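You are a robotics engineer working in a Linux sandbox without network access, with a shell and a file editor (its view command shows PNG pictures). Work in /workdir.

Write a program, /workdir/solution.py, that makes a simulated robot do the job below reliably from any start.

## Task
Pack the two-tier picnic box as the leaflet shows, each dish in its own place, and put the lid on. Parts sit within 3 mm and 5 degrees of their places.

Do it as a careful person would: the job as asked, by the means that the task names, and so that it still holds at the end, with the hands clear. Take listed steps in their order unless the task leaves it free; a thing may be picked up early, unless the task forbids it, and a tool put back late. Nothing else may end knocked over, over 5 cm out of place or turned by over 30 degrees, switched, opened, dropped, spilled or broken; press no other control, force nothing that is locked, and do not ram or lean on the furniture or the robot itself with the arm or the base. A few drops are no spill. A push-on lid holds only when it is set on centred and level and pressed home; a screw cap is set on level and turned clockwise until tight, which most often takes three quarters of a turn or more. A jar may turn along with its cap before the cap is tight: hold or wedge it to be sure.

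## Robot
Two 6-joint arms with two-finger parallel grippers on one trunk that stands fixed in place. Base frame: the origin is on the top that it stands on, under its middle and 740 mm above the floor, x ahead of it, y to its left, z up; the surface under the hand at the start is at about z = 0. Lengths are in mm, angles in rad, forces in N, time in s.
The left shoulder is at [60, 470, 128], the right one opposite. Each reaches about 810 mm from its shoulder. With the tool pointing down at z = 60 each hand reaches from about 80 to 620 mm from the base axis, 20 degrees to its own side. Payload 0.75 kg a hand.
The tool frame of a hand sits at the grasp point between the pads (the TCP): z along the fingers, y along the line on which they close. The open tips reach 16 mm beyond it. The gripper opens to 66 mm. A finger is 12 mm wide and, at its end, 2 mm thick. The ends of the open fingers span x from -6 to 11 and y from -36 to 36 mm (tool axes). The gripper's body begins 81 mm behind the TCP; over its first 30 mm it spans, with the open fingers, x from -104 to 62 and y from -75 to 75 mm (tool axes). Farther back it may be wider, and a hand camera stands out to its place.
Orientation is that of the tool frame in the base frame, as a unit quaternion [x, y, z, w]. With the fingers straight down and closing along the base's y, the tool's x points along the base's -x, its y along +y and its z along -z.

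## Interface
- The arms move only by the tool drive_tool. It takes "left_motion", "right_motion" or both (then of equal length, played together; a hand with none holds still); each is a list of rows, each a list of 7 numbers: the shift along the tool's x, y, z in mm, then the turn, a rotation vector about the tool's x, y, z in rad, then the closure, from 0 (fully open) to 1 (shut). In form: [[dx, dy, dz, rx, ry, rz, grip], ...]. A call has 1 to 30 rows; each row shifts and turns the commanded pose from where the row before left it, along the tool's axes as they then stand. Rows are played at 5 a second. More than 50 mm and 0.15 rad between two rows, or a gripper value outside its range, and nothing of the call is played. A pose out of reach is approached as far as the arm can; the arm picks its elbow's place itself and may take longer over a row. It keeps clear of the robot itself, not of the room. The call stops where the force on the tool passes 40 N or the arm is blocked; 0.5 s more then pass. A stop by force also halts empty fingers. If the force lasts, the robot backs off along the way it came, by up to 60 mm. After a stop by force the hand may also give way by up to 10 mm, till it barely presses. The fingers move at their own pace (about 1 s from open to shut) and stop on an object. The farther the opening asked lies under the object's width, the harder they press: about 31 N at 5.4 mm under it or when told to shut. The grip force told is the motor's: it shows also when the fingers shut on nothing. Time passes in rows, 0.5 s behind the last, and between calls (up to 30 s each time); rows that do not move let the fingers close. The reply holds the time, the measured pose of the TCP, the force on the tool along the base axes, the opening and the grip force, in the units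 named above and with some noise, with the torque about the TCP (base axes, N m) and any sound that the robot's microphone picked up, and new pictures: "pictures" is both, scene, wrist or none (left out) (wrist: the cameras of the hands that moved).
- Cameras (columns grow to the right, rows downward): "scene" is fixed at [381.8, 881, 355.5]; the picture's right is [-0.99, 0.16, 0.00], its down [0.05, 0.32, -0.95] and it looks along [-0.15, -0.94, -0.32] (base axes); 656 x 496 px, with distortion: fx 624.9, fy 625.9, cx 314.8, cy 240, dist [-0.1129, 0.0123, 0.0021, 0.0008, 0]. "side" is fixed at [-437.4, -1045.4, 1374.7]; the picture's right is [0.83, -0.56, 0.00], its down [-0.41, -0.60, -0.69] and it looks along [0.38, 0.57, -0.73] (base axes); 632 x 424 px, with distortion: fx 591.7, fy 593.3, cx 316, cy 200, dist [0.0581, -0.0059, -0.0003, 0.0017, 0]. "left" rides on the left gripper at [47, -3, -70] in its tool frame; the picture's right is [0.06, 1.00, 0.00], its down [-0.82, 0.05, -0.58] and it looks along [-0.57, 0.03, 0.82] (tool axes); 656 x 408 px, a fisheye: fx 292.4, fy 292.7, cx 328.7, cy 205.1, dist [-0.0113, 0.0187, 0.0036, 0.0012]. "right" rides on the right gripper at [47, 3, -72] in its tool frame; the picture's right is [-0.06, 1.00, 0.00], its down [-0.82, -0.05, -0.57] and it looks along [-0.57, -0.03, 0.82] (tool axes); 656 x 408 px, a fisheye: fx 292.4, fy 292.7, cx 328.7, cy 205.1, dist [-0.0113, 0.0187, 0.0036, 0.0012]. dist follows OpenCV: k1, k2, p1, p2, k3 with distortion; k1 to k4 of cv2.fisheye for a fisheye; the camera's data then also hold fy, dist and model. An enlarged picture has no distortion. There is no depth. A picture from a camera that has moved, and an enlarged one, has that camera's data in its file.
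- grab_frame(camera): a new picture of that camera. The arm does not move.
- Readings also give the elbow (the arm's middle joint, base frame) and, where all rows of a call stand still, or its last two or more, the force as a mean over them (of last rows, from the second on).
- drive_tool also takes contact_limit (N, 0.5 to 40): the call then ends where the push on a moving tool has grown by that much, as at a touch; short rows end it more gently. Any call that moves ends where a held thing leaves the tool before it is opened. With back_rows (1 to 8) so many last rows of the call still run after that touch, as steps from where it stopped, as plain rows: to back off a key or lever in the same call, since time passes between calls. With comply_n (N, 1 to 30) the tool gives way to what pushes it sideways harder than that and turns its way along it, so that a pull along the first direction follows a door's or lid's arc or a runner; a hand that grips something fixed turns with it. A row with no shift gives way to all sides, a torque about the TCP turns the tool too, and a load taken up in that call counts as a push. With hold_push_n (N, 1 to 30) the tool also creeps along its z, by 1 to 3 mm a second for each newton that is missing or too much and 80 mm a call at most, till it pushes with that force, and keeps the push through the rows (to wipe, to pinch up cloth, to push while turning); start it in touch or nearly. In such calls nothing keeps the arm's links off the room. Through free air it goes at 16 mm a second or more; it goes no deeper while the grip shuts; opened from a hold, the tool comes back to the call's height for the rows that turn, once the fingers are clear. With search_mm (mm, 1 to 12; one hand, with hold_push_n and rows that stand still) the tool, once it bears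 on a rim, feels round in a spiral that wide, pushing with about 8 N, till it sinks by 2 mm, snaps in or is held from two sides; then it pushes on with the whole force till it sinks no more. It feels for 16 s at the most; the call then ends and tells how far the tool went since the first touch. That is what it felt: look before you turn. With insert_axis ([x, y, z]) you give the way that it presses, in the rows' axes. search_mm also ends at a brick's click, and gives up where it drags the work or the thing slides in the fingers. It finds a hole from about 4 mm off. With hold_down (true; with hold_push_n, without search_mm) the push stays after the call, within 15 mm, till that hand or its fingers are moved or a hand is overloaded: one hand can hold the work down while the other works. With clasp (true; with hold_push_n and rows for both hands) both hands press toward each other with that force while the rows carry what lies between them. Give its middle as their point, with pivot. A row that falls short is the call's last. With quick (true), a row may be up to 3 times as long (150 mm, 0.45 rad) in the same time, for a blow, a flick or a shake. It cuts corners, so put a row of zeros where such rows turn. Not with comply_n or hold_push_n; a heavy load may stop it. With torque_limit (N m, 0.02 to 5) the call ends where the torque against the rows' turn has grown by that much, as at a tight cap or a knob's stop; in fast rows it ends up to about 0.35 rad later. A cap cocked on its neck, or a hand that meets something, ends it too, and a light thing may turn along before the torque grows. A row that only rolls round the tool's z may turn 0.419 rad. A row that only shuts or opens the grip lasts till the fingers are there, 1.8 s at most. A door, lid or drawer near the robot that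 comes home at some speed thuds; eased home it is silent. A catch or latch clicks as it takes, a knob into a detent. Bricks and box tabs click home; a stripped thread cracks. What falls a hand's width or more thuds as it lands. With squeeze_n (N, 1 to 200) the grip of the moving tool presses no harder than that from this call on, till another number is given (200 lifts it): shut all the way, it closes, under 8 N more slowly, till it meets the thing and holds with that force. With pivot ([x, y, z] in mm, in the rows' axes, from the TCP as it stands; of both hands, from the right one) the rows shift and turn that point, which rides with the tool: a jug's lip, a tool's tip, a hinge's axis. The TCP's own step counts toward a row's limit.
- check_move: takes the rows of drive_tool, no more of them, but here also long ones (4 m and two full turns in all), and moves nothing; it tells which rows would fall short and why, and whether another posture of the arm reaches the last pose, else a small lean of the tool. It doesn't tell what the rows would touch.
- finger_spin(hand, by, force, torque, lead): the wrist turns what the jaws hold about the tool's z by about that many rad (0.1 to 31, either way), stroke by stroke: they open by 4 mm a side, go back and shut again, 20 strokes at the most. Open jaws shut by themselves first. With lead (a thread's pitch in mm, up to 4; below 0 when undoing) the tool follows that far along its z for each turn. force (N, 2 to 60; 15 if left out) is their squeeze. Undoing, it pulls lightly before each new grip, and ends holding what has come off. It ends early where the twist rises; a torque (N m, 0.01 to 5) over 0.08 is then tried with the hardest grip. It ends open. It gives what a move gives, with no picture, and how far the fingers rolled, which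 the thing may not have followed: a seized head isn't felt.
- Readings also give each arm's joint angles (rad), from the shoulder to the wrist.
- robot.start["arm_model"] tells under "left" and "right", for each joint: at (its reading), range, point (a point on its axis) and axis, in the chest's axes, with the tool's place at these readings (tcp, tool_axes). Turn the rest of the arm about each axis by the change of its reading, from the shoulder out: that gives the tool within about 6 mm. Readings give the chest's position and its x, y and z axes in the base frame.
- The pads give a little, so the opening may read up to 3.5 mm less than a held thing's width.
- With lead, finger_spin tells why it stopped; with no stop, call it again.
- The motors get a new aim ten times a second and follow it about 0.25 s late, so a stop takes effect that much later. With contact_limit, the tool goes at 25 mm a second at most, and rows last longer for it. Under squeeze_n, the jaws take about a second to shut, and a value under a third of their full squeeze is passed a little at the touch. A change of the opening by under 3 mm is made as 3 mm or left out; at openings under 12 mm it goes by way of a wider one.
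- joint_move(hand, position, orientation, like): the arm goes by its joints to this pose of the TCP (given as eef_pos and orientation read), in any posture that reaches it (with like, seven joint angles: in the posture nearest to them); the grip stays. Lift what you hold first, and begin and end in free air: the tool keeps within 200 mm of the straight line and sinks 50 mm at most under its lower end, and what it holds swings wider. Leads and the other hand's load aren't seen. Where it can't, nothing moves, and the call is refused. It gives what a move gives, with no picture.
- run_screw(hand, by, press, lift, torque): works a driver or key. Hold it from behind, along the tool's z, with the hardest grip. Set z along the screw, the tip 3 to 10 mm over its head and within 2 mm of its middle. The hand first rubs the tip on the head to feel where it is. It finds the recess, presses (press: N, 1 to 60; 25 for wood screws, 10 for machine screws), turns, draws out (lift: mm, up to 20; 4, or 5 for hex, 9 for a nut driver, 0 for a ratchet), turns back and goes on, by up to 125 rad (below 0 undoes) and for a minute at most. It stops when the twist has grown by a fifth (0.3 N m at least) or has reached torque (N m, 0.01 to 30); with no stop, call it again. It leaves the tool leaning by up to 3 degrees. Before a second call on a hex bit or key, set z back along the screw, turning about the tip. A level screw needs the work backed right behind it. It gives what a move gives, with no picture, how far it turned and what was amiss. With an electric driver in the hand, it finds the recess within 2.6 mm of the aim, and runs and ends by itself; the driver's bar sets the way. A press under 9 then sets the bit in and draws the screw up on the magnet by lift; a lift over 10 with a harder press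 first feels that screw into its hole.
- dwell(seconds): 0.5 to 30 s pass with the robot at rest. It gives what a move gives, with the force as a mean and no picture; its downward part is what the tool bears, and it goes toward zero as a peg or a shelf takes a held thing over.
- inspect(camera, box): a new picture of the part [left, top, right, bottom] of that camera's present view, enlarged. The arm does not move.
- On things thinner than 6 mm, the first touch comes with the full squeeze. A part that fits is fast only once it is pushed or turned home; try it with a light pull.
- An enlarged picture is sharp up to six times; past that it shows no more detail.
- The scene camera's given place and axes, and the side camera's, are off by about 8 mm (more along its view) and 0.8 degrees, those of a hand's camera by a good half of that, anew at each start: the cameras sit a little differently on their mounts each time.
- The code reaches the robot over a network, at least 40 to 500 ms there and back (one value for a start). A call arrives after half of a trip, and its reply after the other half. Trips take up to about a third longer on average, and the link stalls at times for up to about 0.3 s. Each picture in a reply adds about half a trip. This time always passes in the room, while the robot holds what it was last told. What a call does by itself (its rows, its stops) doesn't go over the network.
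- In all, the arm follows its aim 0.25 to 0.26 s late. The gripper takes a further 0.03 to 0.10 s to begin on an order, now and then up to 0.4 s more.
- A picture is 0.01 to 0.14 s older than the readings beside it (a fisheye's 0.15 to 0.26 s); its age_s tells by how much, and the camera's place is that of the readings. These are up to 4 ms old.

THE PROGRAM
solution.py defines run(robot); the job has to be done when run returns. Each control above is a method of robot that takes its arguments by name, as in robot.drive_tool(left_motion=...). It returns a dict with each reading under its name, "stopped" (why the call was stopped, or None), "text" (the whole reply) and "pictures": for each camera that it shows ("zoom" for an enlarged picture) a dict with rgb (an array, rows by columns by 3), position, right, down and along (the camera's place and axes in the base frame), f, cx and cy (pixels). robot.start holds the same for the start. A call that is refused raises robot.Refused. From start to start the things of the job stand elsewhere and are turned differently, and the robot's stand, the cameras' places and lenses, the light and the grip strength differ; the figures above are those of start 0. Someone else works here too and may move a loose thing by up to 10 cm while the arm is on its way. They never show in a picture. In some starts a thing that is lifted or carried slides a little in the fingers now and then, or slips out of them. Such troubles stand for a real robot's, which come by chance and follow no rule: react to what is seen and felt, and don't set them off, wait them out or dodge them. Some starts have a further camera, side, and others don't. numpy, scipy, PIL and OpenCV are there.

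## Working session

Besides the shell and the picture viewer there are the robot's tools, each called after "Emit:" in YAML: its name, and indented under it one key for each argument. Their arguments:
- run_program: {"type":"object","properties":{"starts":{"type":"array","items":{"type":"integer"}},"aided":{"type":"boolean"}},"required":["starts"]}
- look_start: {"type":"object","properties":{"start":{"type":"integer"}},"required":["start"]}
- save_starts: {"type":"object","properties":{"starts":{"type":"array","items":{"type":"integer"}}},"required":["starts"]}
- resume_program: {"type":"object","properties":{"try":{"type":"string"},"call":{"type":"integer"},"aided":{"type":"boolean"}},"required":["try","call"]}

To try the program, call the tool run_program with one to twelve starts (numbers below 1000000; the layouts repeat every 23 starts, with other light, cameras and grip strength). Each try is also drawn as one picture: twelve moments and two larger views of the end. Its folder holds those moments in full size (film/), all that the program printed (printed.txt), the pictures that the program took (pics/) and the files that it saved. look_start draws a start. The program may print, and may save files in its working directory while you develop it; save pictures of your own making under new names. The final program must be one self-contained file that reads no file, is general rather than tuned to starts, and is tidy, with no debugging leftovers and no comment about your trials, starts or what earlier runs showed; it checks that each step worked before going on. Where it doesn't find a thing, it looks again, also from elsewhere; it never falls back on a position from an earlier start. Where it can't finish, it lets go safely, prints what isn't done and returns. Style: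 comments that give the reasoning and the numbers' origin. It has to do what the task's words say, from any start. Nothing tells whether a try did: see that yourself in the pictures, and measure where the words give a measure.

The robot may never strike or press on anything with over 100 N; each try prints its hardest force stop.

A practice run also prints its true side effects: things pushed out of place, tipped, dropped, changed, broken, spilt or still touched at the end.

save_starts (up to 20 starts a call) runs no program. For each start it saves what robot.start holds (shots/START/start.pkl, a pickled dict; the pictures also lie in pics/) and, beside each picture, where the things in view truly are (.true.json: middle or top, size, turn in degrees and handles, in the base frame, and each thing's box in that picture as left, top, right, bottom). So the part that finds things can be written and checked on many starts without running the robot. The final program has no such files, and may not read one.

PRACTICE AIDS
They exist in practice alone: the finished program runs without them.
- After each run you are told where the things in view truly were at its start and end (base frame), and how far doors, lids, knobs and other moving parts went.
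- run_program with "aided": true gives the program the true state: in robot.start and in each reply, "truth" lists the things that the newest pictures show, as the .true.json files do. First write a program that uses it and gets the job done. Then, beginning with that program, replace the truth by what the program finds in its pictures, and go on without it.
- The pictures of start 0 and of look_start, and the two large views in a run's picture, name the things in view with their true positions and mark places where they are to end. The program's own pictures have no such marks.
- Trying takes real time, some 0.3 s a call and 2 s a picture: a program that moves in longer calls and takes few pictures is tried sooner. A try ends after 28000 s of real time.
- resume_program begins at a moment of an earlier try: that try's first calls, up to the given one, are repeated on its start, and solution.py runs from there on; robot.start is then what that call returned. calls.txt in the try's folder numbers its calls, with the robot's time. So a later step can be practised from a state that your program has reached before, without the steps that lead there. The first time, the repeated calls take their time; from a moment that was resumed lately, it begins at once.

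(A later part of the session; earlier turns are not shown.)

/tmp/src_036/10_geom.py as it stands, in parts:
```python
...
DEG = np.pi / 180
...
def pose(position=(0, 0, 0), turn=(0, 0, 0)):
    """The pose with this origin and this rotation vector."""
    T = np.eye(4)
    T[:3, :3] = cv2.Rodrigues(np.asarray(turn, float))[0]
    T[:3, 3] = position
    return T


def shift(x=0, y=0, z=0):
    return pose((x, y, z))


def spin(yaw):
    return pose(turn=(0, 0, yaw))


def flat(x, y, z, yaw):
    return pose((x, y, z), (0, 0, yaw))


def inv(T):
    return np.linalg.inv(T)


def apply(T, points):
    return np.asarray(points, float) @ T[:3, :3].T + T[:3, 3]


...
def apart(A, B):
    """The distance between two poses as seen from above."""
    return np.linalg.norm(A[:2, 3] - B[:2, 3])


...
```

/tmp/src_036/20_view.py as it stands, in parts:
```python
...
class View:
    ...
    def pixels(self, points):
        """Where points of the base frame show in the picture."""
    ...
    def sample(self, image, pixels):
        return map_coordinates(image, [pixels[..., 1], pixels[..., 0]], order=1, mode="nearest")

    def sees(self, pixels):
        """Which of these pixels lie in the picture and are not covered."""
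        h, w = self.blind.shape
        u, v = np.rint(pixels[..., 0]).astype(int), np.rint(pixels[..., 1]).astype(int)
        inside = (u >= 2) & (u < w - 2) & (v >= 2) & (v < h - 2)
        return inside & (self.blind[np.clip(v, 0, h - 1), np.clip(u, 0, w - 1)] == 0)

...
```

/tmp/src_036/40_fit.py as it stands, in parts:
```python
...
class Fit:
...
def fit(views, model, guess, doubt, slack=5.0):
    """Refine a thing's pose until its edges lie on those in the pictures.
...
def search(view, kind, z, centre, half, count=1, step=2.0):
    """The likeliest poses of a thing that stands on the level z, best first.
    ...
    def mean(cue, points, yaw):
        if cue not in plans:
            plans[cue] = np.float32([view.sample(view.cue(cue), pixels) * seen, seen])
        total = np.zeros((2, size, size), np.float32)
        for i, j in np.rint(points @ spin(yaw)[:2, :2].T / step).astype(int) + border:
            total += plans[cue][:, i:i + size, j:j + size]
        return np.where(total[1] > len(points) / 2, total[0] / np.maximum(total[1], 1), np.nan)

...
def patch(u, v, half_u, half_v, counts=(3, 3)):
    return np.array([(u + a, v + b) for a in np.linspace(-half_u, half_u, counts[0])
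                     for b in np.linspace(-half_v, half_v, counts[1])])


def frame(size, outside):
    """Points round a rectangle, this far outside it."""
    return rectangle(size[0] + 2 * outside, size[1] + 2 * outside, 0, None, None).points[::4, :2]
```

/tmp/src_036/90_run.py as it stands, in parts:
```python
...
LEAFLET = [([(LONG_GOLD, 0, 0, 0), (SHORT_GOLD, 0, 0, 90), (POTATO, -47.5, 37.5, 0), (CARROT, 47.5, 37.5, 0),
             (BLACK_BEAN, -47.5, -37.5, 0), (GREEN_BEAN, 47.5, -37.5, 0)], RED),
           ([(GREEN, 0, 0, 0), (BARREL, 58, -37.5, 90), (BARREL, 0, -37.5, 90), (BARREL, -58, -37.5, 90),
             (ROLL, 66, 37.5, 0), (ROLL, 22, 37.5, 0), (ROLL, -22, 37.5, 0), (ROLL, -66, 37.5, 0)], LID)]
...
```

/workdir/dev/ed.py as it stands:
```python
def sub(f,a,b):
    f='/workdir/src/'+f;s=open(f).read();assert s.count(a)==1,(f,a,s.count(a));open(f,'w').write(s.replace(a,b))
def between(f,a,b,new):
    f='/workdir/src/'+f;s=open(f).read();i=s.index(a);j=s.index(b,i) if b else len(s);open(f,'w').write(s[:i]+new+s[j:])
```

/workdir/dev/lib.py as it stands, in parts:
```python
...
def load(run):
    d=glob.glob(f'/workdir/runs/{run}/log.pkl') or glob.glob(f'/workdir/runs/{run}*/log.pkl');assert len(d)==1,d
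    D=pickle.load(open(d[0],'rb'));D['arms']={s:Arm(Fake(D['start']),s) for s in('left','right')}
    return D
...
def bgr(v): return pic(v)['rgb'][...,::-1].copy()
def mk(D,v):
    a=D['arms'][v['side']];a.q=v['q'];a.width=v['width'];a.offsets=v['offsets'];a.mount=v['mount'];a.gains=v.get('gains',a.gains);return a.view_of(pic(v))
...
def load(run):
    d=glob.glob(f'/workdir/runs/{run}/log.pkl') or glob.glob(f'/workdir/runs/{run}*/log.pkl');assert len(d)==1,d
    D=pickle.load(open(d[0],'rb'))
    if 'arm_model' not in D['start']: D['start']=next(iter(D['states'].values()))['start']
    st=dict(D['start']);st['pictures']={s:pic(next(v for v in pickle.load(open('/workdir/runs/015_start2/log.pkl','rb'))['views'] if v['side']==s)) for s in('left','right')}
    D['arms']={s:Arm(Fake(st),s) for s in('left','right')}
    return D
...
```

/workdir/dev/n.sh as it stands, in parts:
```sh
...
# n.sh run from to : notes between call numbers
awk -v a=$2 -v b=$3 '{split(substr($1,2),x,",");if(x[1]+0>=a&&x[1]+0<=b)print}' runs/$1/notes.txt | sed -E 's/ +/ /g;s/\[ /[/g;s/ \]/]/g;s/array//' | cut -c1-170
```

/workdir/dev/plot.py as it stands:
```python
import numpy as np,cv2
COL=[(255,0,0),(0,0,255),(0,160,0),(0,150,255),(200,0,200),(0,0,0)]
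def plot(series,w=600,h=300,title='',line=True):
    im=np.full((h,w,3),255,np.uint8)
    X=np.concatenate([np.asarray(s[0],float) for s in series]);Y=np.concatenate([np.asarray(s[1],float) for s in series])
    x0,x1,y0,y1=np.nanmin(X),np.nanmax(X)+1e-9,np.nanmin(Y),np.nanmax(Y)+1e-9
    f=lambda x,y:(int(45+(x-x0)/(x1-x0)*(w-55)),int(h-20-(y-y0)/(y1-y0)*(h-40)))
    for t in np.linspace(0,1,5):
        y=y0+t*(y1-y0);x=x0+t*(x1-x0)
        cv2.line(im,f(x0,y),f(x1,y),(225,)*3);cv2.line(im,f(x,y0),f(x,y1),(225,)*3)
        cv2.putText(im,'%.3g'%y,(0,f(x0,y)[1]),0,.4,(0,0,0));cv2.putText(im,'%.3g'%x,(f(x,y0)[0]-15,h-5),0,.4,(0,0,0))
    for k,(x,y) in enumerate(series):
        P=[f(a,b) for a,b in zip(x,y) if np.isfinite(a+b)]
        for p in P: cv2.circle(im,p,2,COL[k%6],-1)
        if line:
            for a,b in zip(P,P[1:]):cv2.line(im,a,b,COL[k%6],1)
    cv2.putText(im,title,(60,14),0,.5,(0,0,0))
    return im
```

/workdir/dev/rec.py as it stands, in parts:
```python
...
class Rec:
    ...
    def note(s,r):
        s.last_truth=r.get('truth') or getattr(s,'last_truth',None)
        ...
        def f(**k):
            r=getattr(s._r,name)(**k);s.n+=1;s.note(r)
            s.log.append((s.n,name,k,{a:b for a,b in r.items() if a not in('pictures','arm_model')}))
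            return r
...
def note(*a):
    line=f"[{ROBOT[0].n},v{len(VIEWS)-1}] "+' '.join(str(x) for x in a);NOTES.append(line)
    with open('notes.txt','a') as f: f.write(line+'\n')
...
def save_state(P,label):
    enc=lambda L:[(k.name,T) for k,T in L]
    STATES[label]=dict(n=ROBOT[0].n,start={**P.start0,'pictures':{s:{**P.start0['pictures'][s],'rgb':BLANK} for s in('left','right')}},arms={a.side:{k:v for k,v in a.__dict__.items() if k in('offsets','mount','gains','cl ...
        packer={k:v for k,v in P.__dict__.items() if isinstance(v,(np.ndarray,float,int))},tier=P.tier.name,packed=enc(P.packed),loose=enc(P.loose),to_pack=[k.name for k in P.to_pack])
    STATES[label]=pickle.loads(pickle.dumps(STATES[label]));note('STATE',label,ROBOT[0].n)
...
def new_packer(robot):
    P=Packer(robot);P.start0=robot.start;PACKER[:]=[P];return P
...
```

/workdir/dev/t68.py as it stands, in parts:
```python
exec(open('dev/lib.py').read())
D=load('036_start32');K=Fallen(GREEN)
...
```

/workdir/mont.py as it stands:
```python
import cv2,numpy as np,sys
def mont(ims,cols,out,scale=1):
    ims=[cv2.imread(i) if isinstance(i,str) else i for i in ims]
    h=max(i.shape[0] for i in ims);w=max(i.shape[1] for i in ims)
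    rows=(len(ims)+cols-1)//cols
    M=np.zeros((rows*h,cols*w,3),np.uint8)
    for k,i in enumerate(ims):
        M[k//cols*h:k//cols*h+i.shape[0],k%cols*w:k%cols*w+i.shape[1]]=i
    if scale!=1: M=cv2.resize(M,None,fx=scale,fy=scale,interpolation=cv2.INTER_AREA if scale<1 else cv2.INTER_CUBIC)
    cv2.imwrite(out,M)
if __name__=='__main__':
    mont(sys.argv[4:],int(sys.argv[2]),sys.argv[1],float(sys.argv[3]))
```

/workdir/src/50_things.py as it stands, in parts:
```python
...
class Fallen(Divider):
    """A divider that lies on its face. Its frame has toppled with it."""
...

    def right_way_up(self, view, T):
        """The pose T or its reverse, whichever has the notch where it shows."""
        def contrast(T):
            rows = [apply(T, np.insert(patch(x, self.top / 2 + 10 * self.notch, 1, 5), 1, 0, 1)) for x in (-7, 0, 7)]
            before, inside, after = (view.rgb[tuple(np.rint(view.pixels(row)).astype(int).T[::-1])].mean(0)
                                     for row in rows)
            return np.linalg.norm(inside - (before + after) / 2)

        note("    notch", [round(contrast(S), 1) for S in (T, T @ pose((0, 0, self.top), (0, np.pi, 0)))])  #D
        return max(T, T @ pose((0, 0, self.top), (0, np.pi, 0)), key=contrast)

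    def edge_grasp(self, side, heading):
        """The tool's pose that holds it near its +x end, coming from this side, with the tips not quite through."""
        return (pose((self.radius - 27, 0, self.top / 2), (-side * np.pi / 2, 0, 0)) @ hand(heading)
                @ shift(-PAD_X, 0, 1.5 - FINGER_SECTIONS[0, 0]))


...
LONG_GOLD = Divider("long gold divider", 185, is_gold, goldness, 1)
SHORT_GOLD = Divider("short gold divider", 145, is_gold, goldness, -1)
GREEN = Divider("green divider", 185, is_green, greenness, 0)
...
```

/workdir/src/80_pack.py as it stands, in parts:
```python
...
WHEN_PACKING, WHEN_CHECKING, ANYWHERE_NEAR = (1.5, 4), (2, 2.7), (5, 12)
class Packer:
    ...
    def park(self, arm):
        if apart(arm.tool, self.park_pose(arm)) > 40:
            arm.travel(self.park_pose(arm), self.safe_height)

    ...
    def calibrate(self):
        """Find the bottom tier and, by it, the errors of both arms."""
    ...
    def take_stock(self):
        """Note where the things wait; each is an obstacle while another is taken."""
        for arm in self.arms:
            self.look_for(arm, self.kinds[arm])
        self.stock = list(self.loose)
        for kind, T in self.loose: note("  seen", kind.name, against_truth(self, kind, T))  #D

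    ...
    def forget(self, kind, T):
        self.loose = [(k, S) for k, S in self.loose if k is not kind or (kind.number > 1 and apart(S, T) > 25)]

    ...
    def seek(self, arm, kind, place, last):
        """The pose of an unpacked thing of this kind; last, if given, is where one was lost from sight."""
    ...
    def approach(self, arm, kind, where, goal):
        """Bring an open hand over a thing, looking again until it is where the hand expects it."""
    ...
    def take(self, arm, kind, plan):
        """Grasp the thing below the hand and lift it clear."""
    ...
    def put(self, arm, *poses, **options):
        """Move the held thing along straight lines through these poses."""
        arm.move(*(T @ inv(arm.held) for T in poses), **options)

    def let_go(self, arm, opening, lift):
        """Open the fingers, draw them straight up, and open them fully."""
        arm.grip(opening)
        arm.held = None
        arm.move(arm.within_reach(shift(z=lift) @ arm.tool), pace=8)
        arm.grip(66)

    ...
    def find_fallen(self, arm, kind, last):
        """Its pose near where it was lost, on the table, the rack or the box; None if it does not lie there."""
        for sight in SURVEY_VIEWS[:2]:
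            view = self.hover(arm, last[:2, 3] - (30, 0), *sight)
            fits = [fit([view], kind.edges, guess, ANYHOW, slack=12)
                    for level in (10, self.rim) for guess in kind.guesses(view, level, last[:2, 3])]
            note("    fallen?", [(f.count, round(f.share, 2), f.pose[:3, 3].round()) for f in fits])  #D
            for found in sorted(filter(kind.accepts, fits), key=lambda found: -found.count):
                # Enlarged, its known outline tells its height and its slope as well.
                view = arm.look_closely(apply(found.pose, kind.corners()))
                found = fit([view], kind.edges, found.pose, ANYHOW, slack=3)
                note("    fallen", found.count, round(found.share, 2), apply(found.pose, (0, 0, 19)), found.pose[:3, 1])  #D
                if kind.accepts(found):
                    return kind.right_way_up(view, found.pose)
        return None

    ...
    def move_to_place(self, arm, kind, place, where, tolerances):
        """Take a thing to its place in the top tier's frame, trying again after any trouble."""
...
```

View /workdir/v/a.png

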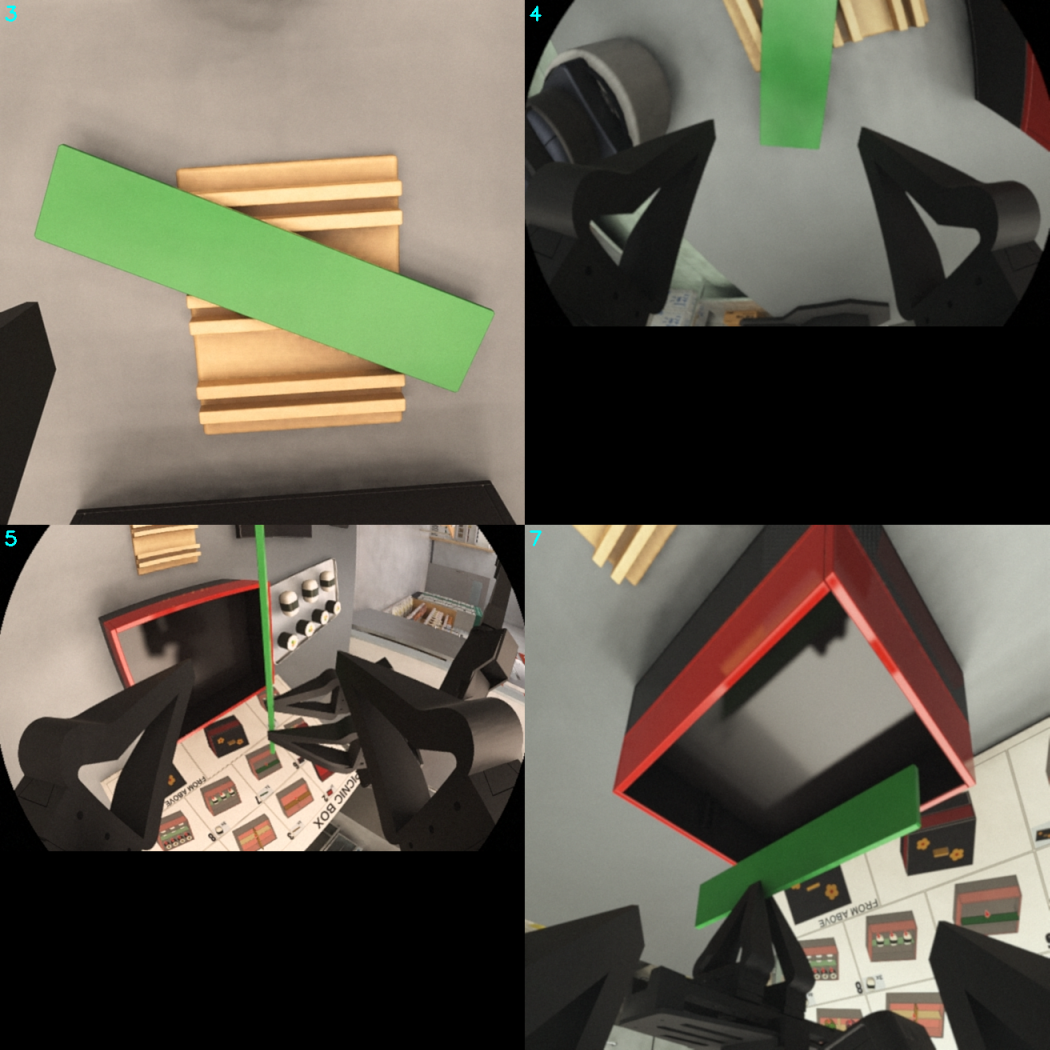

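```bash
cd /workdir && cat > /tmp/e3.py <<'E'
exec(open('/workdir/dev/ed.py').read())
between('50_things.py','''    def right_way_up(''','''    def edge_grasp''','''    def right_way_up(self, view, T, stood):
        """The pose T or its reverse, whichever has the notch where it shows.

        If it has none, its upper edge is the one that fell farther from where it stood.
        """
        def notch_shows(T):
            rows = [np.insert(patch(x, self.top / 2 + 10 * self.notch, 1, 5), 1, 0, 1) for x in (-7, 0, 7)]
            left, middle, right = (view.colour_at(apply(T, row)) for row in rows)
            return np.linalg.norm(middle - (left + right) / 2)

        note("    notch", [round(notch_shows(S), 1) for S in (T, T @ pose((0, 0, self.top), (0, np.pi, 0)))])  #D
        return max(T, T @ pose((0, 0, self.top), (0, np.pi, 0)),
                   key=notch_shows if self.notch else lambda T: -apart(T, stood))

''')
sub('20_view.py','''    def sees(self, pixels):''','''    def colour_at(self, points):
        """The mean colour of these points of the base frame."""
        return np.array([self.sample(plane, self.pixels(points)).mean() for plane in np.moveaxis(self.rgb, -1, 0)])

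    def sees(self, pixels):''')
sub('80_pack.py','kind.right_way_up(view, found.pose)','kind.right_way_up(view, found.pose, last)')
E
python3 /tmp/e3.py && cat > dev/e33.py <<'E'
def drop(P,kind,place,rng):
    a=P.right;T=P.seek(a,kind,place,None);a,plan=P.approach(a,kind,T,P.box@place);P.take(a,kind,plan);P.forget(kind,plan.start)
    s=rng.choice([-1,1]);yaw=rng.uniform(-20,20);note('DROP',kind.name,s,yaw)
    G=plan.start@shift(y=-s*6,z=24)@spin(yaw*DEG*.5)@pose(turn=(s*22*DEG,0,0))
    P.put(a,G,pace=8);last=plan.start;P.let_go(a,40,80)
    for t in ROBOT[0].last_truth or []:
        if t['name']==kind.name: note('LIES',t['centre'],t['yaw'],t['tilt'])
    return last
def body(robot):
    P=new_packer(robot);P.calibrate();P.take_stock();save_state(P,'ready')
    rng=np.random.default_rng(int(abs(robot.start['left_eef_pos'][0])*10))
    for kind,x,y,turn in LEAFLET[0][0][:2]:
        place=flat(x,y,5,turn*DEG);last=drop(P,kind,place,rng);save_state(P,'dropped '+kind.name)
        try:
            T=P.seek(P.right,kind,place,last)
            T=P.move_to_place(P.right,kind,place,T,WHEN_PACKING)
        except Trouble as t: note('FAILED',t)
        P.to_pack.remove(kind);P.packed.append((kind,place))
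    for a in P.arms: P.park(a)
E
./build.sh dev/rec.py dev/e33.py
```

```text
2018 solution.py
```

Emit:
run_program:
  starts: [32,33,35,44]
  aided: true

```text
start 32: the program ran to its end; ended at 203 s after 104 calls; force stops 0; side effects: none; picture: runs/038_start32/film.png
truly, at the start (base frame, mm): red tier middle [385.0, -223.0, 29.0], turned -89.0 degrees; black lid middle [121.0, 227.0, 21.0], turned -90.0 degrees; long gold divider middle [167.0, 12.0, 25.0], turned -91.0 degrees; short gold divider middle [207.0, 12.0, 25.0], turned -91.0 degrees; green divider middle [127.0, 13.0, 25.0], turned -91.0 degrees; black bean cup middle [256.0, -153.0, 17.0], turned 89.0 degrees; green bean cup middle [101.0, -247.0, 17.0], turned 68.0 degrees; potato salad cup middle [208.0, -276.0, 17.0], turned 119.0 degrees; carrot salad cup middle [90.0, -331.0, 17.0], turned 86.0 degrees; rice barrel middle [333.0, 237.0, 19.0], turned -75.0 degrees; rice barrel middle [319.0, 311.0, 19.0], turned -82.0 degrees; rice barrel middle [304.0, 385.0, 19.0], turned -77.0 degrees; sushi roll middle [415.0, 232.0, 18.0], turned 101.0 degrees; sushi roll middle [402.0, 295.0, 18.0], turned 171.0 degrees; sushi roll middle [390.0, 358.0, 18.0], turned -119.0 degrees; sushi roll middle [377.0, 421.0, 18.0], turned -49.0 degrees
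truly, at the end (base frame, mm): red tier middle [385.0, -223.0, 29.0], turned -89.0 degrees; black lid middle [121.0, 227.0, 21.0], turned -90.0 degrees; long gold divider middle [193.0, 9.0, 20.0], turned -91.0 degrees; short gold divider middle [210.0, 12.0, 25.0], turned -91.0 degrees; green divider middle [128.0, 13.0, 25.0], turned -91.0 degrees; black bean cup middle [256.0, -153.0, 17.0], turned 89.0 degrees; green bean cup middle [101.0, -247.0, 17.0], turned 68.0 degrees; potato salad cup middle [208.0, -276.0, 17.0], turned 119.0 degrees; carrot salad cup middle [90.0, -331.0, 17.0], turned 86.0 degrees; rice barrel middle [333.0, 237.0, 19.0], turned -75.0 degrees; rice barrel middle [319.0, 311.0, 19.0], turned -82.0 degrees; rice barrel middle [304.0, 385.0, 19.0], turned -77.0 degrees; sushi roll middle [415.0, 232.0, 18.0], turned 101.0 degrees; sushi roll middle [402.0, 295.0, 18.0], turned 171.0 degrees; sushi roll middle [390.0, 358.0, 18.0], turned -119.0 degrees; sushi roll middle [377.0, 421.0, 18.0], turned -49.0 degrees
long gold divider: it is not where it was
long gold divider: a joint of the left arm would meet its limit
long gold divider: neither arm has a grasp that takes it to its place
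long gold divider: neither arm has a grasp that takes it to its place
long gold divider: neither arm has a grasp that takes it to its place
long gold divider: it lies on its face where neither hand can take it
long gold divider: neither arm has a grasp that takes it to its place
long gold divider: neither arm has a grasp that takes it to its place
long gold divider: neither arm has a grasp that takes it to its place
long gold divider: neither arm has a grasp that takes it to its place
n*DEG);last=drop(P,kind,place,rng);save_state(P,'dropped '+kind.name)
                                    ~~~~^^^^^^^^^^^^^^^^^^
  File "solution.py", line 2001, in drop
    a=P.right;T=P.seek(a,kind,place,None);a,plan=P.approach(a,kind,T,P.box@place);P.take(a,kind,plan);P.forget(kind,plan.start)
                                                 ~~~~~~~~~~^^^^^^^^^^^^^^^^^^^^^^
  File "solution.py", line 1466, in approach
    where = self.sight(arm, kind, plan.start)
  File "solution.py", line 1400, in sight
    raise Trouble("it is not where it was")
<run_path>.Trouble: it is not where it was

start 33: the program ran to its end; ended at 410 s after 219 calls; force stops 0; side effects: none; picture: runs/038_start33/film.png
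truly, at the start (base frame, mm): red tier middle [351.0, -260.0, 29.0], turned -109.0 degrees; black lid middle [81.0, 236.0, 21.0], turned -88.0 degrees; long gold divider middle [143.0, 11.0, 25.0], turned -77.0 degrees; short gold divider middle [182.0, 20.0, 25.0], turned -77.0 degrees; green divider middle [104.0, 3.0, 25.0], turned -77.0 degrees; black bean cup middle [180.0, -157.0, 17.0], turned 72.0 degrees; green bean cup middle [87.0, -213.0, 17.0], turned 61.0 degrees; potato salad cup middle [192.0, -286.0, 17.0], turned 100.0 degrees; carrot salad cup middle [98.0, -303.0, 17.0], turned 129.0 degrees; rice barrel middle [310.0, 238.0, 19.0], turned -89.0 degrees; rice barrel middle [314.0, 313.0, 19.0], turned -96.0 degrees; rice barrel middle [318.0, 388.0, 19.0], turned -91.0 degrees; sushi roll middle [388.0, 213.0, 18.0], turned 87.0 degrees; sushi roll middle [392.0, 277.0, 18.0], turned 157.0 degrees; sushi roll middle [395.0, 341.0, 18.0], turned -133.0 degrees; sushi roll middle [398.0, 405.0, 18.0], turned -63.0 degrees
truly, at the end (base frame, mm): red tier middle [351.0, -260.0, 29.0], turned -109.0 degrees; black lid middle [81.0, 236.0, 21.0], turned -88.0 degrees; long gold divider middle [126.0, 4.0, 18.0], turned -78.0 degrees; short gold divider middle [208.0, 20.0, 14.0], turned -103.0 degrees; green divider middle [103.0, 2.0, 25.0], turned -78.0 degrees; black bean cup middle [180.0, -157.0, 17.0], turned 72.0 degrees; green bean cup middle [87.0, -213.0, 17.0], turned 61.0 degrees; potato salad cup middle [192.0, -286.0, 17.0], turned 100.0 degrees; carrot salad cup middle [98.0, -303.0, 17.0], turned 129.0 degrees; rice barrel middle [310.0, 238.0, 19.0], turned -89.0 degrees; rice barrel middle [314.0, 313.0, 19.0], turned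 -96.0 degrees; rice barrel middle [318.0, 388.0, 19.0], turned -91.0 degrees; sushi roll middle [388.0, 213.0, 18.0], turned 87.0 degrees; sushi roll middle [392.0, 277.0, 18.0], turned 157.0 degrees; sushi roll middle [395.0, 341.0, 18.0], turned -133.0 degrees; sushi roll middle [398.0, 405.0, 18.0], turned -63.0 degrees
long gold divider: it is not where it was
long gold divider: a joint of the left arm would meet its limit
long gold divider: a joint of the left arm would meet its limit
long gold divider: a joint of the left arm would meet its limit
long gold divider: a joint of the left arm would meet its limit
long gold divider: a joint of the left arm would meet its limit
long gold divider: a joint of the left arm would meet its limit
long gold divider: a joint of the left arm would meet its limit
long gold divider: a joint of the left arm would meet its limit
long gold divider: a joint of the left arm would meet its limit
short gold divider: a joint of the left arm would meet its limit
short gold divider: a joint of the left arm would meet its limit
short gold divider: a joint of the left arm would meet its limit
short gold divider: a joint of the left arm would meet its limit
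short gold divider: a joint of the left arm would meet its limit
short gold divider: a joint of the left arm would meet its limit
short gold divider: a joint of the left arm would meet its limit
short gold divider: a joint of the left arm would meet its limit
short gold divider: a joint of the left arm would meet its limit
short gold divider: a joint of the left arm would meet its limit

start 35: the program ran to its end; ended at 235 s after 135 calls; force stops 0; side effects: picnic long is still touched; picnic short is still touched; picture: runs/038_start35/film.png
truly, at the start (base frame, mm): red tier middle [381.0, -266.0, 29.0], turned -98.0 degrees; black lid middle [121.0, 240.0, 21.0], turned -84.0 degrees; long gold divider middle [162.0, 20.0, 25.0], turned -93.0 degrees; short gold divider middle [202.0, 17.0, 25.0], turned -93.0 degrees; green divider middle [122.0, 22.0, 25.0], turned -93.0 degrees; black bean cup middle [140.0, -164.0, 17.0], turned 67.0 degrees; green bean cup middle [117.0, -330.0, 17.0], turned 59.0 degrees; potato salad cup middle [236.0, -186.0, 17.0], turned 114.0 degrees; carrot salad cup middle [202.0, -367.0, 17.0], turned 72.0 degrees; rice barrel middle [300.0, 238.0, 19.0], turned -95.0 degrees; rice barrel middle [312.0, 312.0, 19.0], turned -102.0 degrees; rice barrel middle [323.0, 386.0, 19.0], turned -97.0 degrees; sushi roll middle [375.0, 205.0, 18.0], turned 81.0 degrees; sushi roll middle [385.0, 268.0, 18.0], turned 151.0 degrees; sushi roll middle [395.0, 332.0, 18.0], turned -139.0 degrees; sushi roll middle [405.0, 395.0, 18.0], turned -69.0 degrees
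truly, at the end (base frame, mm): red tier middle [381.0, -266.0, 29.0], turned -98.0 degrees; black lid middle [121.0, 240.0, 21.0], turned -84.0 degrees; long gold divider middle [190.0, 22.0, 20.0], turned -92.0 degrees; short gold divider middle [207.0, 19.0, 27.0], turned -92.0 degrees; green divider middle [125.0, 22.0, 25.0], turned -92.0 degrees; black bean cup middle [140.0, -164.0, 17.0], turned 67.0 degrees; green bean cup middle [117.0, -330.0, 17.0], turned 59.0 degrees; potato salad cup middle [236.0, -186.0, 17.0], turned 114.0 degrees; carrot salad cup middle [202.0, -367.0, 17.0], turned 72.0 degrees; rice barrel middle [300.0, 238.0, 19.0], turned -95.0 degrees; rice barrel middle [312.0, 312.0, 19.0], turned -102.0 degrees; rice barrel middle [323.0, 386.0, 19.0], turned -97.0 degrees; sushi roll middle [375.0, 205.0, 18.0], turned 81.0 degrees; sushi roll middle [385.0, 268.0, 18.0], turned 151.0 degrees; sushi roll middle [395.0, 332.0, 18.0], turned -139.0 degrees; sushi roll middle [405.0, 395.0, 18.0], turned -69.0 degrees
long gold divider: it is not where it was
long gold divider: it is not where it was
long gold divider: a joint of the left arm would meet its limit
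long gold divider: neither arm has a grasp that takes it to its place
long gold divider: neither arm has a grasp that takes it to its place
long gold divider: a joint of the left arm would meet its limit
long gold divider: a joint of the left arm would meet its limit
long gold divider: neither arm has a grasp that takes it to its place
long gold divider: neither arm has a grasp that takes it to its place
long gold divider: neither arm has a grasp that takes it to its place
ution.py", line 2012, in body
    place=flat(x,y,5,turn*DEG);last=drop(P,kind,place,rng);save_state(P,'dropped '+kind.name)
                                    ~~~~^^^^^^^^^^^^^^^^^^
  File "solution.py", line 2001, in drop
    a=P.right;T=P.seek(a,kind,place,None);a,plan=P.approach(a,kind,T,P.box@place);P.take(a,kind,plan);P.forget(kind,plan.start)
                                                                                  ~~~~~~^^^^^^^^^^^^^
  File "solution.py", line 1491, in take
    raise Trouble("the fingers did not close on it")
<run_path>.Trouble: the fingers did not close on it

start 44: the program ran to its end; ended at 363 s after 223 calls; force stops 0; side effects: none; picture: runs/038_start44/film.png
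truly, at the start (base frame, mm): red tier middle [366.0, -284.0, 29.0], turned -95.0 degrees; black lid middle [129.0, 218.0, 21.0], turned -91.0 degrees; long gold divider middle [132.0, 3.0, 25.0], turned -97.0 degrees; short gold divider middle [172.0, -2.0, 25.0], turned -97.0 degrees; green divider middle [92.0, 8.0, 25.0], turned -97.0 degrees; black bean cup middle [199.0, -154.0, 17.0], turned 91.0 degrees; green bean cup middle [213.0, -325.0, 17.0], turned 77.0 degrees; potato salad cup middle [172.0, -250.0, 17.0], turned 95.0 degrees; carrot salad cup middle [207.0, -434.0, 17.0], turned 104.0 degrees; rice barrel middle [349.0, 204.0, 19.0], turned -86.0 degrees; rice barrel middle [349.0, 279.0, 19.0], turned -93.0 degrees; rice barrel middle [349.0, 354.0, 19.0], turned -88.0 degrees; sushi roll middle [428.0, 183.0, 18.0], turned 90.0 degrees; sushi roll middle [428.0, 247.0, 18.0], turned 160.0 degrees; sushi roll middle [428.0, 311.0, 18.0], turned -130.0 degrees; sushi roll middle [428.0, 375.0, 18.0], turned -60.0 degrees
truly, at the end (base frame, mm): red tier middle [366.0, -284.0, 29.0], turned -95.0 degrees; black lid middle [129.0, 218.0, 21.0], turned -91.0 degrees; long gold divider middle [142.0, -3.0, 16.0], turned -98.0 degrees; short gold divider middle [338.0, 2.0, 24.0], turned -180.0 degrees; green divider middle [89.0, 5.0, 25.0], turned -98.0 degrees; black bean cup middle [199.0, -154.0, 17.0], turned 91.0 degrees; green bean cup middle [213.0, -325.0, 17.0], turned 77.0 degrees; potato salad cup middle [172.0, -250.0, 17.0], turned 95.0 degrees; carrot salad cup middle [207.0, -434.0, 17.0], turned 104.0 degrees; rice barrel middle [349.0, 204.0, 19.0], turned -86.0 degrees; rice barrel middle [349.0, 279.0, 19.0], turned -93.0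 degrees; rice barrel middle [349.0, 354.0, 19.0], turned -88.0 degrees; sushi roll middle [428.0, 183.0, 18.0], turned 90.0 degrees; sushi roll middle [428.0, 247.0, 18.0], turned 160.0 degrees; sushi roll middle [428.0, 311.0, 18.0], turned -130.0 degrees; sushi roll middle [428.0, 375.0, 18.0], turned -60.0 degrees
long gold divider: it lies on its face where neither hand can take it
long gold divider: it lies on its face where neither hand can take it
long gold divider: it lies on its face where neither hand can take it
long gold divider: it lies on its face where neither hand can take it
long gold divider: it lies on its face where neither hand can take it
long gold divider: it lies on its face where neither hand can take it
long gold divider: it lies on its face where neither hand can take it
long gold divider: it lies on its face where neither hand can take it
long gold divider: it lies on its face where neither hand can take it
long gold divider: it lies on its face where neither hand can take it
short gold divider: the fingers met something on their way round it
```

```bash
cd /workdir && for s in 32 33 35 44; do echo == $s; grep -E "DROP|LIES|fallen |notch|options|TROUBLE|sight|offered" runs/038_start$s/notes.txt | sed -E 's/ +/ /g' | cut -c1-130 | awk '{k=$2 $3; c[k]++; if(c[k]<=2||/DROP|LIES/)print}' | head -24; done
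```

```text
== 32
[48,v21] sight 106 0.95 err[ 1.3 2.1 -0.1 0.2]
[53,v21] DROP long gold divider 1 17.27499901245939
[57,v21] LIES [193.0, 9.0, 20.0] -91.0 51
[60,v23] fallen 78 0.65 [202.3 15. 30.6] [-0.5 0.2 0.9]
[60,v23] notch [21.8, 62.0]
[60,v23] options [('right', 4.0)]
[69,v24] TROUBLE it is not where it was
[72,v26] fallen 79 0.62 [199.7 18.7 39.3] [-0.4 0.4 0.9]
[72,v26] notch [0.9, 1.8]
[72,v26] options [('right', 2.4)]
[77,v27] TROUBLE a joint of the left arm would meet its limit
[80,v29] fallen 120 0.94 [198.7 8.3 19. ] [-0.7 0. 0.7]
[80,v29] notch [196.4, 1.3]
[80,v29] TROUBLE neither arm has a grasp that takes it to its place
[83,v31] fallen 120 0.92 [198.4 8.1 18.8] [-0.7 -0. 0.7]
[83,v31] notch [1.8, 192.5]
[83,v31] TROUBLE neither arm has a grasp that takes it to its place
[86,v33] notch [0.3, 186.7]
[89,v35] fallen 94 0.69 [202.2 8.6 2.9] [ 0.4 -0. 0.9]
[89,v35] notch [0.9, 190.0]
[89,v35] options []
[89,v35] TROUBLE it lies on its face where neither hand can take it
[92,v37] fallen 119 0.92 [198.8 8.4 19.4] [-0.7 -0. 0.7]
[92,v37] notch [0.7, 199.7]
== 33
[52,v23] sight 103 0.94 err[ 0.6 0.6 -0. -0.4]
[57,v23] DROP long gold divider -1 18.478433583407174
[61,v23] LIES [126.0, 4.0, 18.0] -78.0 90
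[64,v25] fallen 88 0.65 [131.7 -5.7 41. ] [ 0.1 -0.3 0.9]
[64,v25] notch [48.7, 2.4]
[64,v25] options [('right', 0.6)]
[73,v26] TROUBLE it is not where it was
[76,v28] fallen 88 0.65 [131.6 -6.4 39.2] [ 0.1 -0.3 0.9]
[76,v28] notch [38.7, 2.0]
[76,v28] options [('right', 0.7)]
[81,v29] TROUBLE a joint of the left arm would meet its limit
[84,v31] notch [38.7, 1.6]
[89,v32] TROUBLE a joint of the left arm would meet its limit
[92,v34] notch [37.0, 1.7]
[100,v37] fallen 97 0.71 [135. -4.8 35.5] [ 0. -0.3 0.9]
[100,v37] notch [78.6, 1.0]
[108,v40] notch [32.4, 2.3]
[116,v43] notch [39.0, 1.5]
[124,v46] fallen 97 0.71 [134.8 -5.3 36.1] [ 0. -0.3 0.9]
[124,v46] notch [72.5, 2.3]
[132,v49] notch [30.3, 1.8]
[140,v52] fallen 89 0.65 [131.7 -6.3 39. ] [ 0.1 -0.4 0.9]
[140,v52] notch [37.9, 1.9]
[148,v54] sight 75 0.96 err[-0.1 0.5 -0. 0.2]
== 35
[48,v21] sight 106 0.99 err[ 0. 0.8 -0. -0.4]
[58,v21] DROP long gold divider 1 18.184291817829994
[62,v21] LIES [187.0, 21.0, 20.0] -94.0 51
[65,v23] fallen 90 0.8 [183.2 6.3 59.8] [-0.6 0. 0.8]
[65,v23] notch [3.4, 0.8]
[65,v23] options [('left', 4.7), ('left', 2.4), ('right', 4.5), ('right', 2.4)]
[75,v24] TROUBLE it is not where it was
[79,v26] fallen 85 0.62 [188.8 22.7 30.6] [-0.4 0.2 0.9]
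[79,v26] notch [40.4, 0.7]
[79,v26] options [('right', 5.2)]
[88,v27] TROUBLE it is not where it was
[91,v29] fallen 80 0.67 [189.2 24.2 29. ] [-0.4 0.2 0.9]
[91,v29] notch [57.7, 2.8]
[91,v29] options [('right', 5.6)]
[96,v30] TROUBLE a joint of the left arm would meet its limit
[99,v32] fallen 115 0.93 [186.8 17.6 19.3] [-0.7 0. 0.7]
[99,v32] notch [178.3, 0.4]
[99,v32] TROUBLE neither arm has a grasp that takes it to its place
[102,v34] fallen 116 0.92 [186.8 17.8 19.4] [-0.7 0. 0.7]
[102,v34] notch [186.6, 0.7]
[102,v34] TROUBLE neither arm has a grasp that takes it to its place
[105,v36] fallen 83 0.68 [189.7 23.7 27.8] [-0.4 0.2 0.9]
[105,v36] notch [58.5, 0.7]
[110,v37] TROUBLE a joint of the left arm would meet its limit
== 44
[52,v23] sight 80 0.94 err[0.2 1.1 0.1 0. ]
[57,v23] DROP long gold divider 1 15.9608304882913
[61,v23] LIES [145.0, 1.0, 16.0] -97.0 64
[64,v25] fallen 112 0.82 [150.3 1.6 16. ] [ 0.5 -0. 0.9]
[64,v25] notch [32.0, 194.6]
[64,v25] options []
[64,v25] TROUBLE it lies on its face where neither hand can take it
[67,v27] fallen 112 0.82 [150.4 2. 16.1] [ 0.5 -0.1 0.9]
[67,v27] notch [27.0, 185.2]
[67,v27] options []
[67,v27] TROUBLE it lies on its face where neither hand can take it
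[70,v29] notch [27.1, 192.6]
[73,v31] notch [26.1, 187.1]
[76,v33] notch [26.1, 187.2]
[79,v35] notch [25.7, 180.0]
[82,v37] notch [28.0, 198.4]
[85,v39] notch [28.2, 195.3]
[88,v41] notch [26.5, 189.3]
[91,v43] notch [27.4, 196.2]
[94,v44] sight 70 0.9 err[-0.1 0.4 -0. -0. ]
[100,v44] DROP short gold divider 1 12.041511135793165
[104,v44] LIES [207.0, -3.0, 6.0] -90.0 101
[107,v46] fallen 111 0.96 [212.5 -1.5 6.2] [0.2 0. 1. ]
[107,v46] notch [0.4, 144.1]
```

```bash
cd /workdir && cat > dev/t69.py <<'E'
exec(open('dev/lib.py').read())
ims=[]
for s,i in((32,29),(33,25),(33,56),(35,23),(44,25),(44,46)):
    D=load(f'038_start{s}');V=D['views']
    while V[i]['picture'].get('model')=='fisheye': i+=1
    im=bgr(V[i]);im=cv2.resize(im,None,fx=480/max(im.shape),fy=480/max(im.shape));ims.append(cv2.putText(im,f'{s}/{i}',(5,25),0,.8,(255,255,0),2))
mont(ims,3,'v/a.png',1)
E
python3 dev/t69.py
```

```text
(no output)
```

View /workdir/v/a.png

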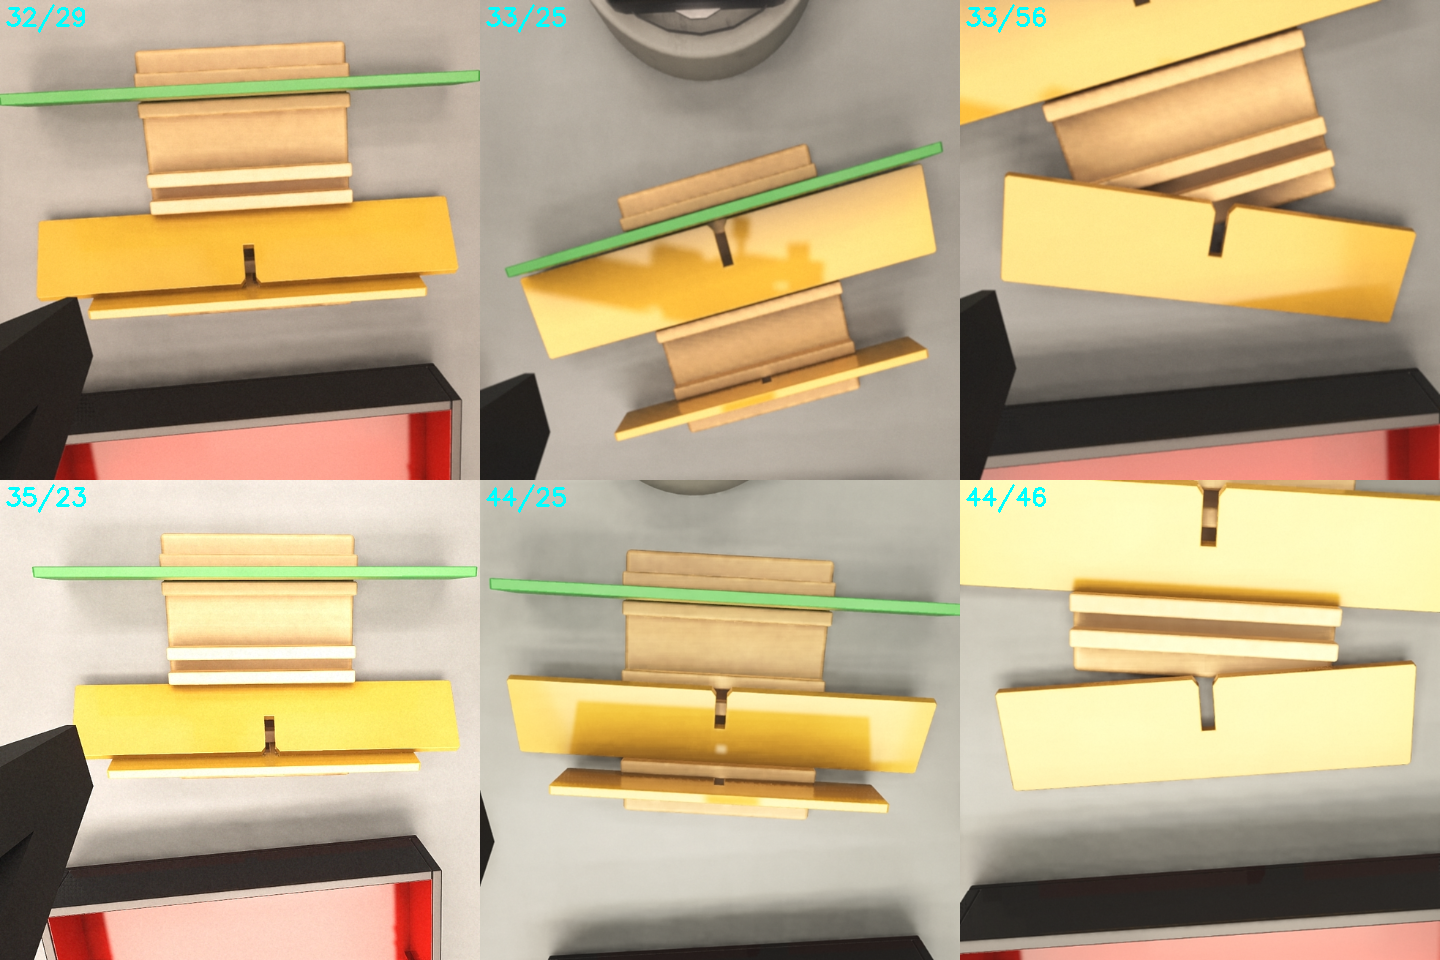

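```bash
cd /workdir && cat > dev/t70.py <<'E'
exec(open('dev/lib.py').read())
import time
CASES=[]
for run,K in(('038_start32',LONG_GOLD),('038_start33',LONG_GOLD),('038_start33',SHORT_GOLD),('038_start35',LONG_GOLD),('038_start44',LONG_GOLD),('038_start44',SHORT_GOLD),('037_start32',GREEN)):
    D=load(run);V=D['views'];n=0
    for i,v in enumerate(V):
        t=[t for t in v['truth'] or [] if t['name']==K.name]
        if i and v['picture'].get('model')!='fisheye' and v['side']=='right' and t and 45<t[0]['tilt']<135 and V[i-1]['tool'][2,3]>200 and n<2 and (K is not SHORT_GOLD or v['picture']['rgb'] is not None):
            fb=next(iter(D['states'].values()))['packer']['first_box']
            CASES.append((run,i,K,mk(D,V[i-1]),mk(D,v),apply(fb@inv(flat(340,0,0,-np.pi/2)),t[0]['centre']),t[0]['tilt']));n+=1
def guesses(K,view,level,centre):
    return [T@pose((0,0,K.top),(np.pi/2+s*DEG,0,0))@shift(z=-K.top/2) for T in search(view,K,level-K.top,centre,200) for s in(0,-35,35)]
for run,i,K,w,z,c,tilt in CASES:
    F=Fallen(K);t0=time.time();G=[g for level in(12,52) for g in guesses(F,w,level,c[:2]+10)]
    fits=[fit([z],F.edges,g,(10,6,10,.15,.1,.1),slack=6) for g in G]
    fits.sort(key=lambda f:-f.count)
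    print(run,i,K.name[:5],tilt,c[2],' | '.join(f'{f.count} {f.share:.2f} {(apply(f.pose,(0,0,19))-c).round(1)} {np.degrees(np.arccos(abs(f.pose[2,2]))):.0f}' for f in fits[:3]),round(time.time()-t0,1))
E
python3 dev/t70.py
```

```text
038_start32 23 long  51 19.999999999999996 116 0.94 [-0.3  0.2 -0.5] 44 | 104 0.83 [  4.3   7.8 -23.9] 52 | 94 0.75 [  3.6   0.8 -16.1] 69 0.5
038_start32 26 long  51 19.999999999999996 91 0.88 [-2.9 -9.4 36.5] 54 | 79 0.69 [ 0.  -5.7 23.5] 82 | 35 0.30 [-2.1 -1.7 33.2] 57 0.5
038_start33 25 long  90 18.0 134 0.99 [ 1.8 -0.6  0.5] 90 | 134 0.99 [ 1.9 -0.5  0.4] 88 | 134 0.99 [ 1.9 -0.5  0.7] 88 0.5
038_start33 28 long  90 18.0 134 0.99 [ 1.6 -0.4  0.4] 88 | 134 0.99 [ 1.5 -0.4  0.6] 89 | 128 0.98 [ 1.5 -0.5  0.4] 89 0.4
038_start33 56 short 103 14.0 105 0.91 [ 1.1 -0.9 -0.5] 76 | 105 0.91 [ 1.1 -0.8 -0.1] 75 | 104 0.90 [ 1.  -0.7  0.7] 75 0.4
038_start33 58 short 103 14.0 106 0.91 [ 0.9 -0.5  0.2] 75 | 105 0.91 [ 1.  -0.6 -0.9] 76 | 105 0.91 [ 1.  -0.5 -0.5] 75 0.4
038_start35 23 long  51 20.0 108 0.92 [ 0.2 -1.3  0.8] 42 | 94 0.77 [  3.2   1.9 -10.5] 64 | 91 0.81 [ -2.7 -10.5  36.1] 53 0.5
038_start35 26 long  51 20.0 99 0.73 [ 0.8  0.1 -0.2] 48 | 91 0.83 [ -2.5 -11.2  36.3] 53 | 74 0.69 [ -2.2 -10.6  40.6] 69 0.5
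038_start44 25 long  64 15.999999999999996 112 0.82 [ 0.6 -0.  -0.1] 63 | 112 0.82 [ 0.6 -0.  -0.1] 63 | 112 0.82 [ 0.7  0.3 -0.8] 64 0.5
038_start44 27 long  64 15.999999999999996 112 0.82 [0.6 0.3 0.1] 63 | 112 0.82 [0.6 0.3 0. ] 63 | 82 0.66 [ 0.5  7.8 22.6] 55 0.5
038_start44 46 short 101 5.999999999999998 112 0.97 [0.7 0.1 0.6] 78 | 111 0.96 [0.7 0.1 0.2] 78 | 111 0.96 [0.7 0.1 0.3] 77 0.4
038_start44 49 short 100 4.999999999999999 51 0.44 [-105.1  -19.1   -1.3] 89 | 47 0.41 [-101.1  -21.     6.5] 56 | 47 0.41 [-102.9  -20.8    6.9] 56 0.4
037_start32 3 green 90 18.0 136 1.00 [1.6 0.1 0.3] 88 | 136 1.00 [1.7 0.2 0.2] 86 | 136 1.00 [1.7 0.3 0.6] 87 0.4
```

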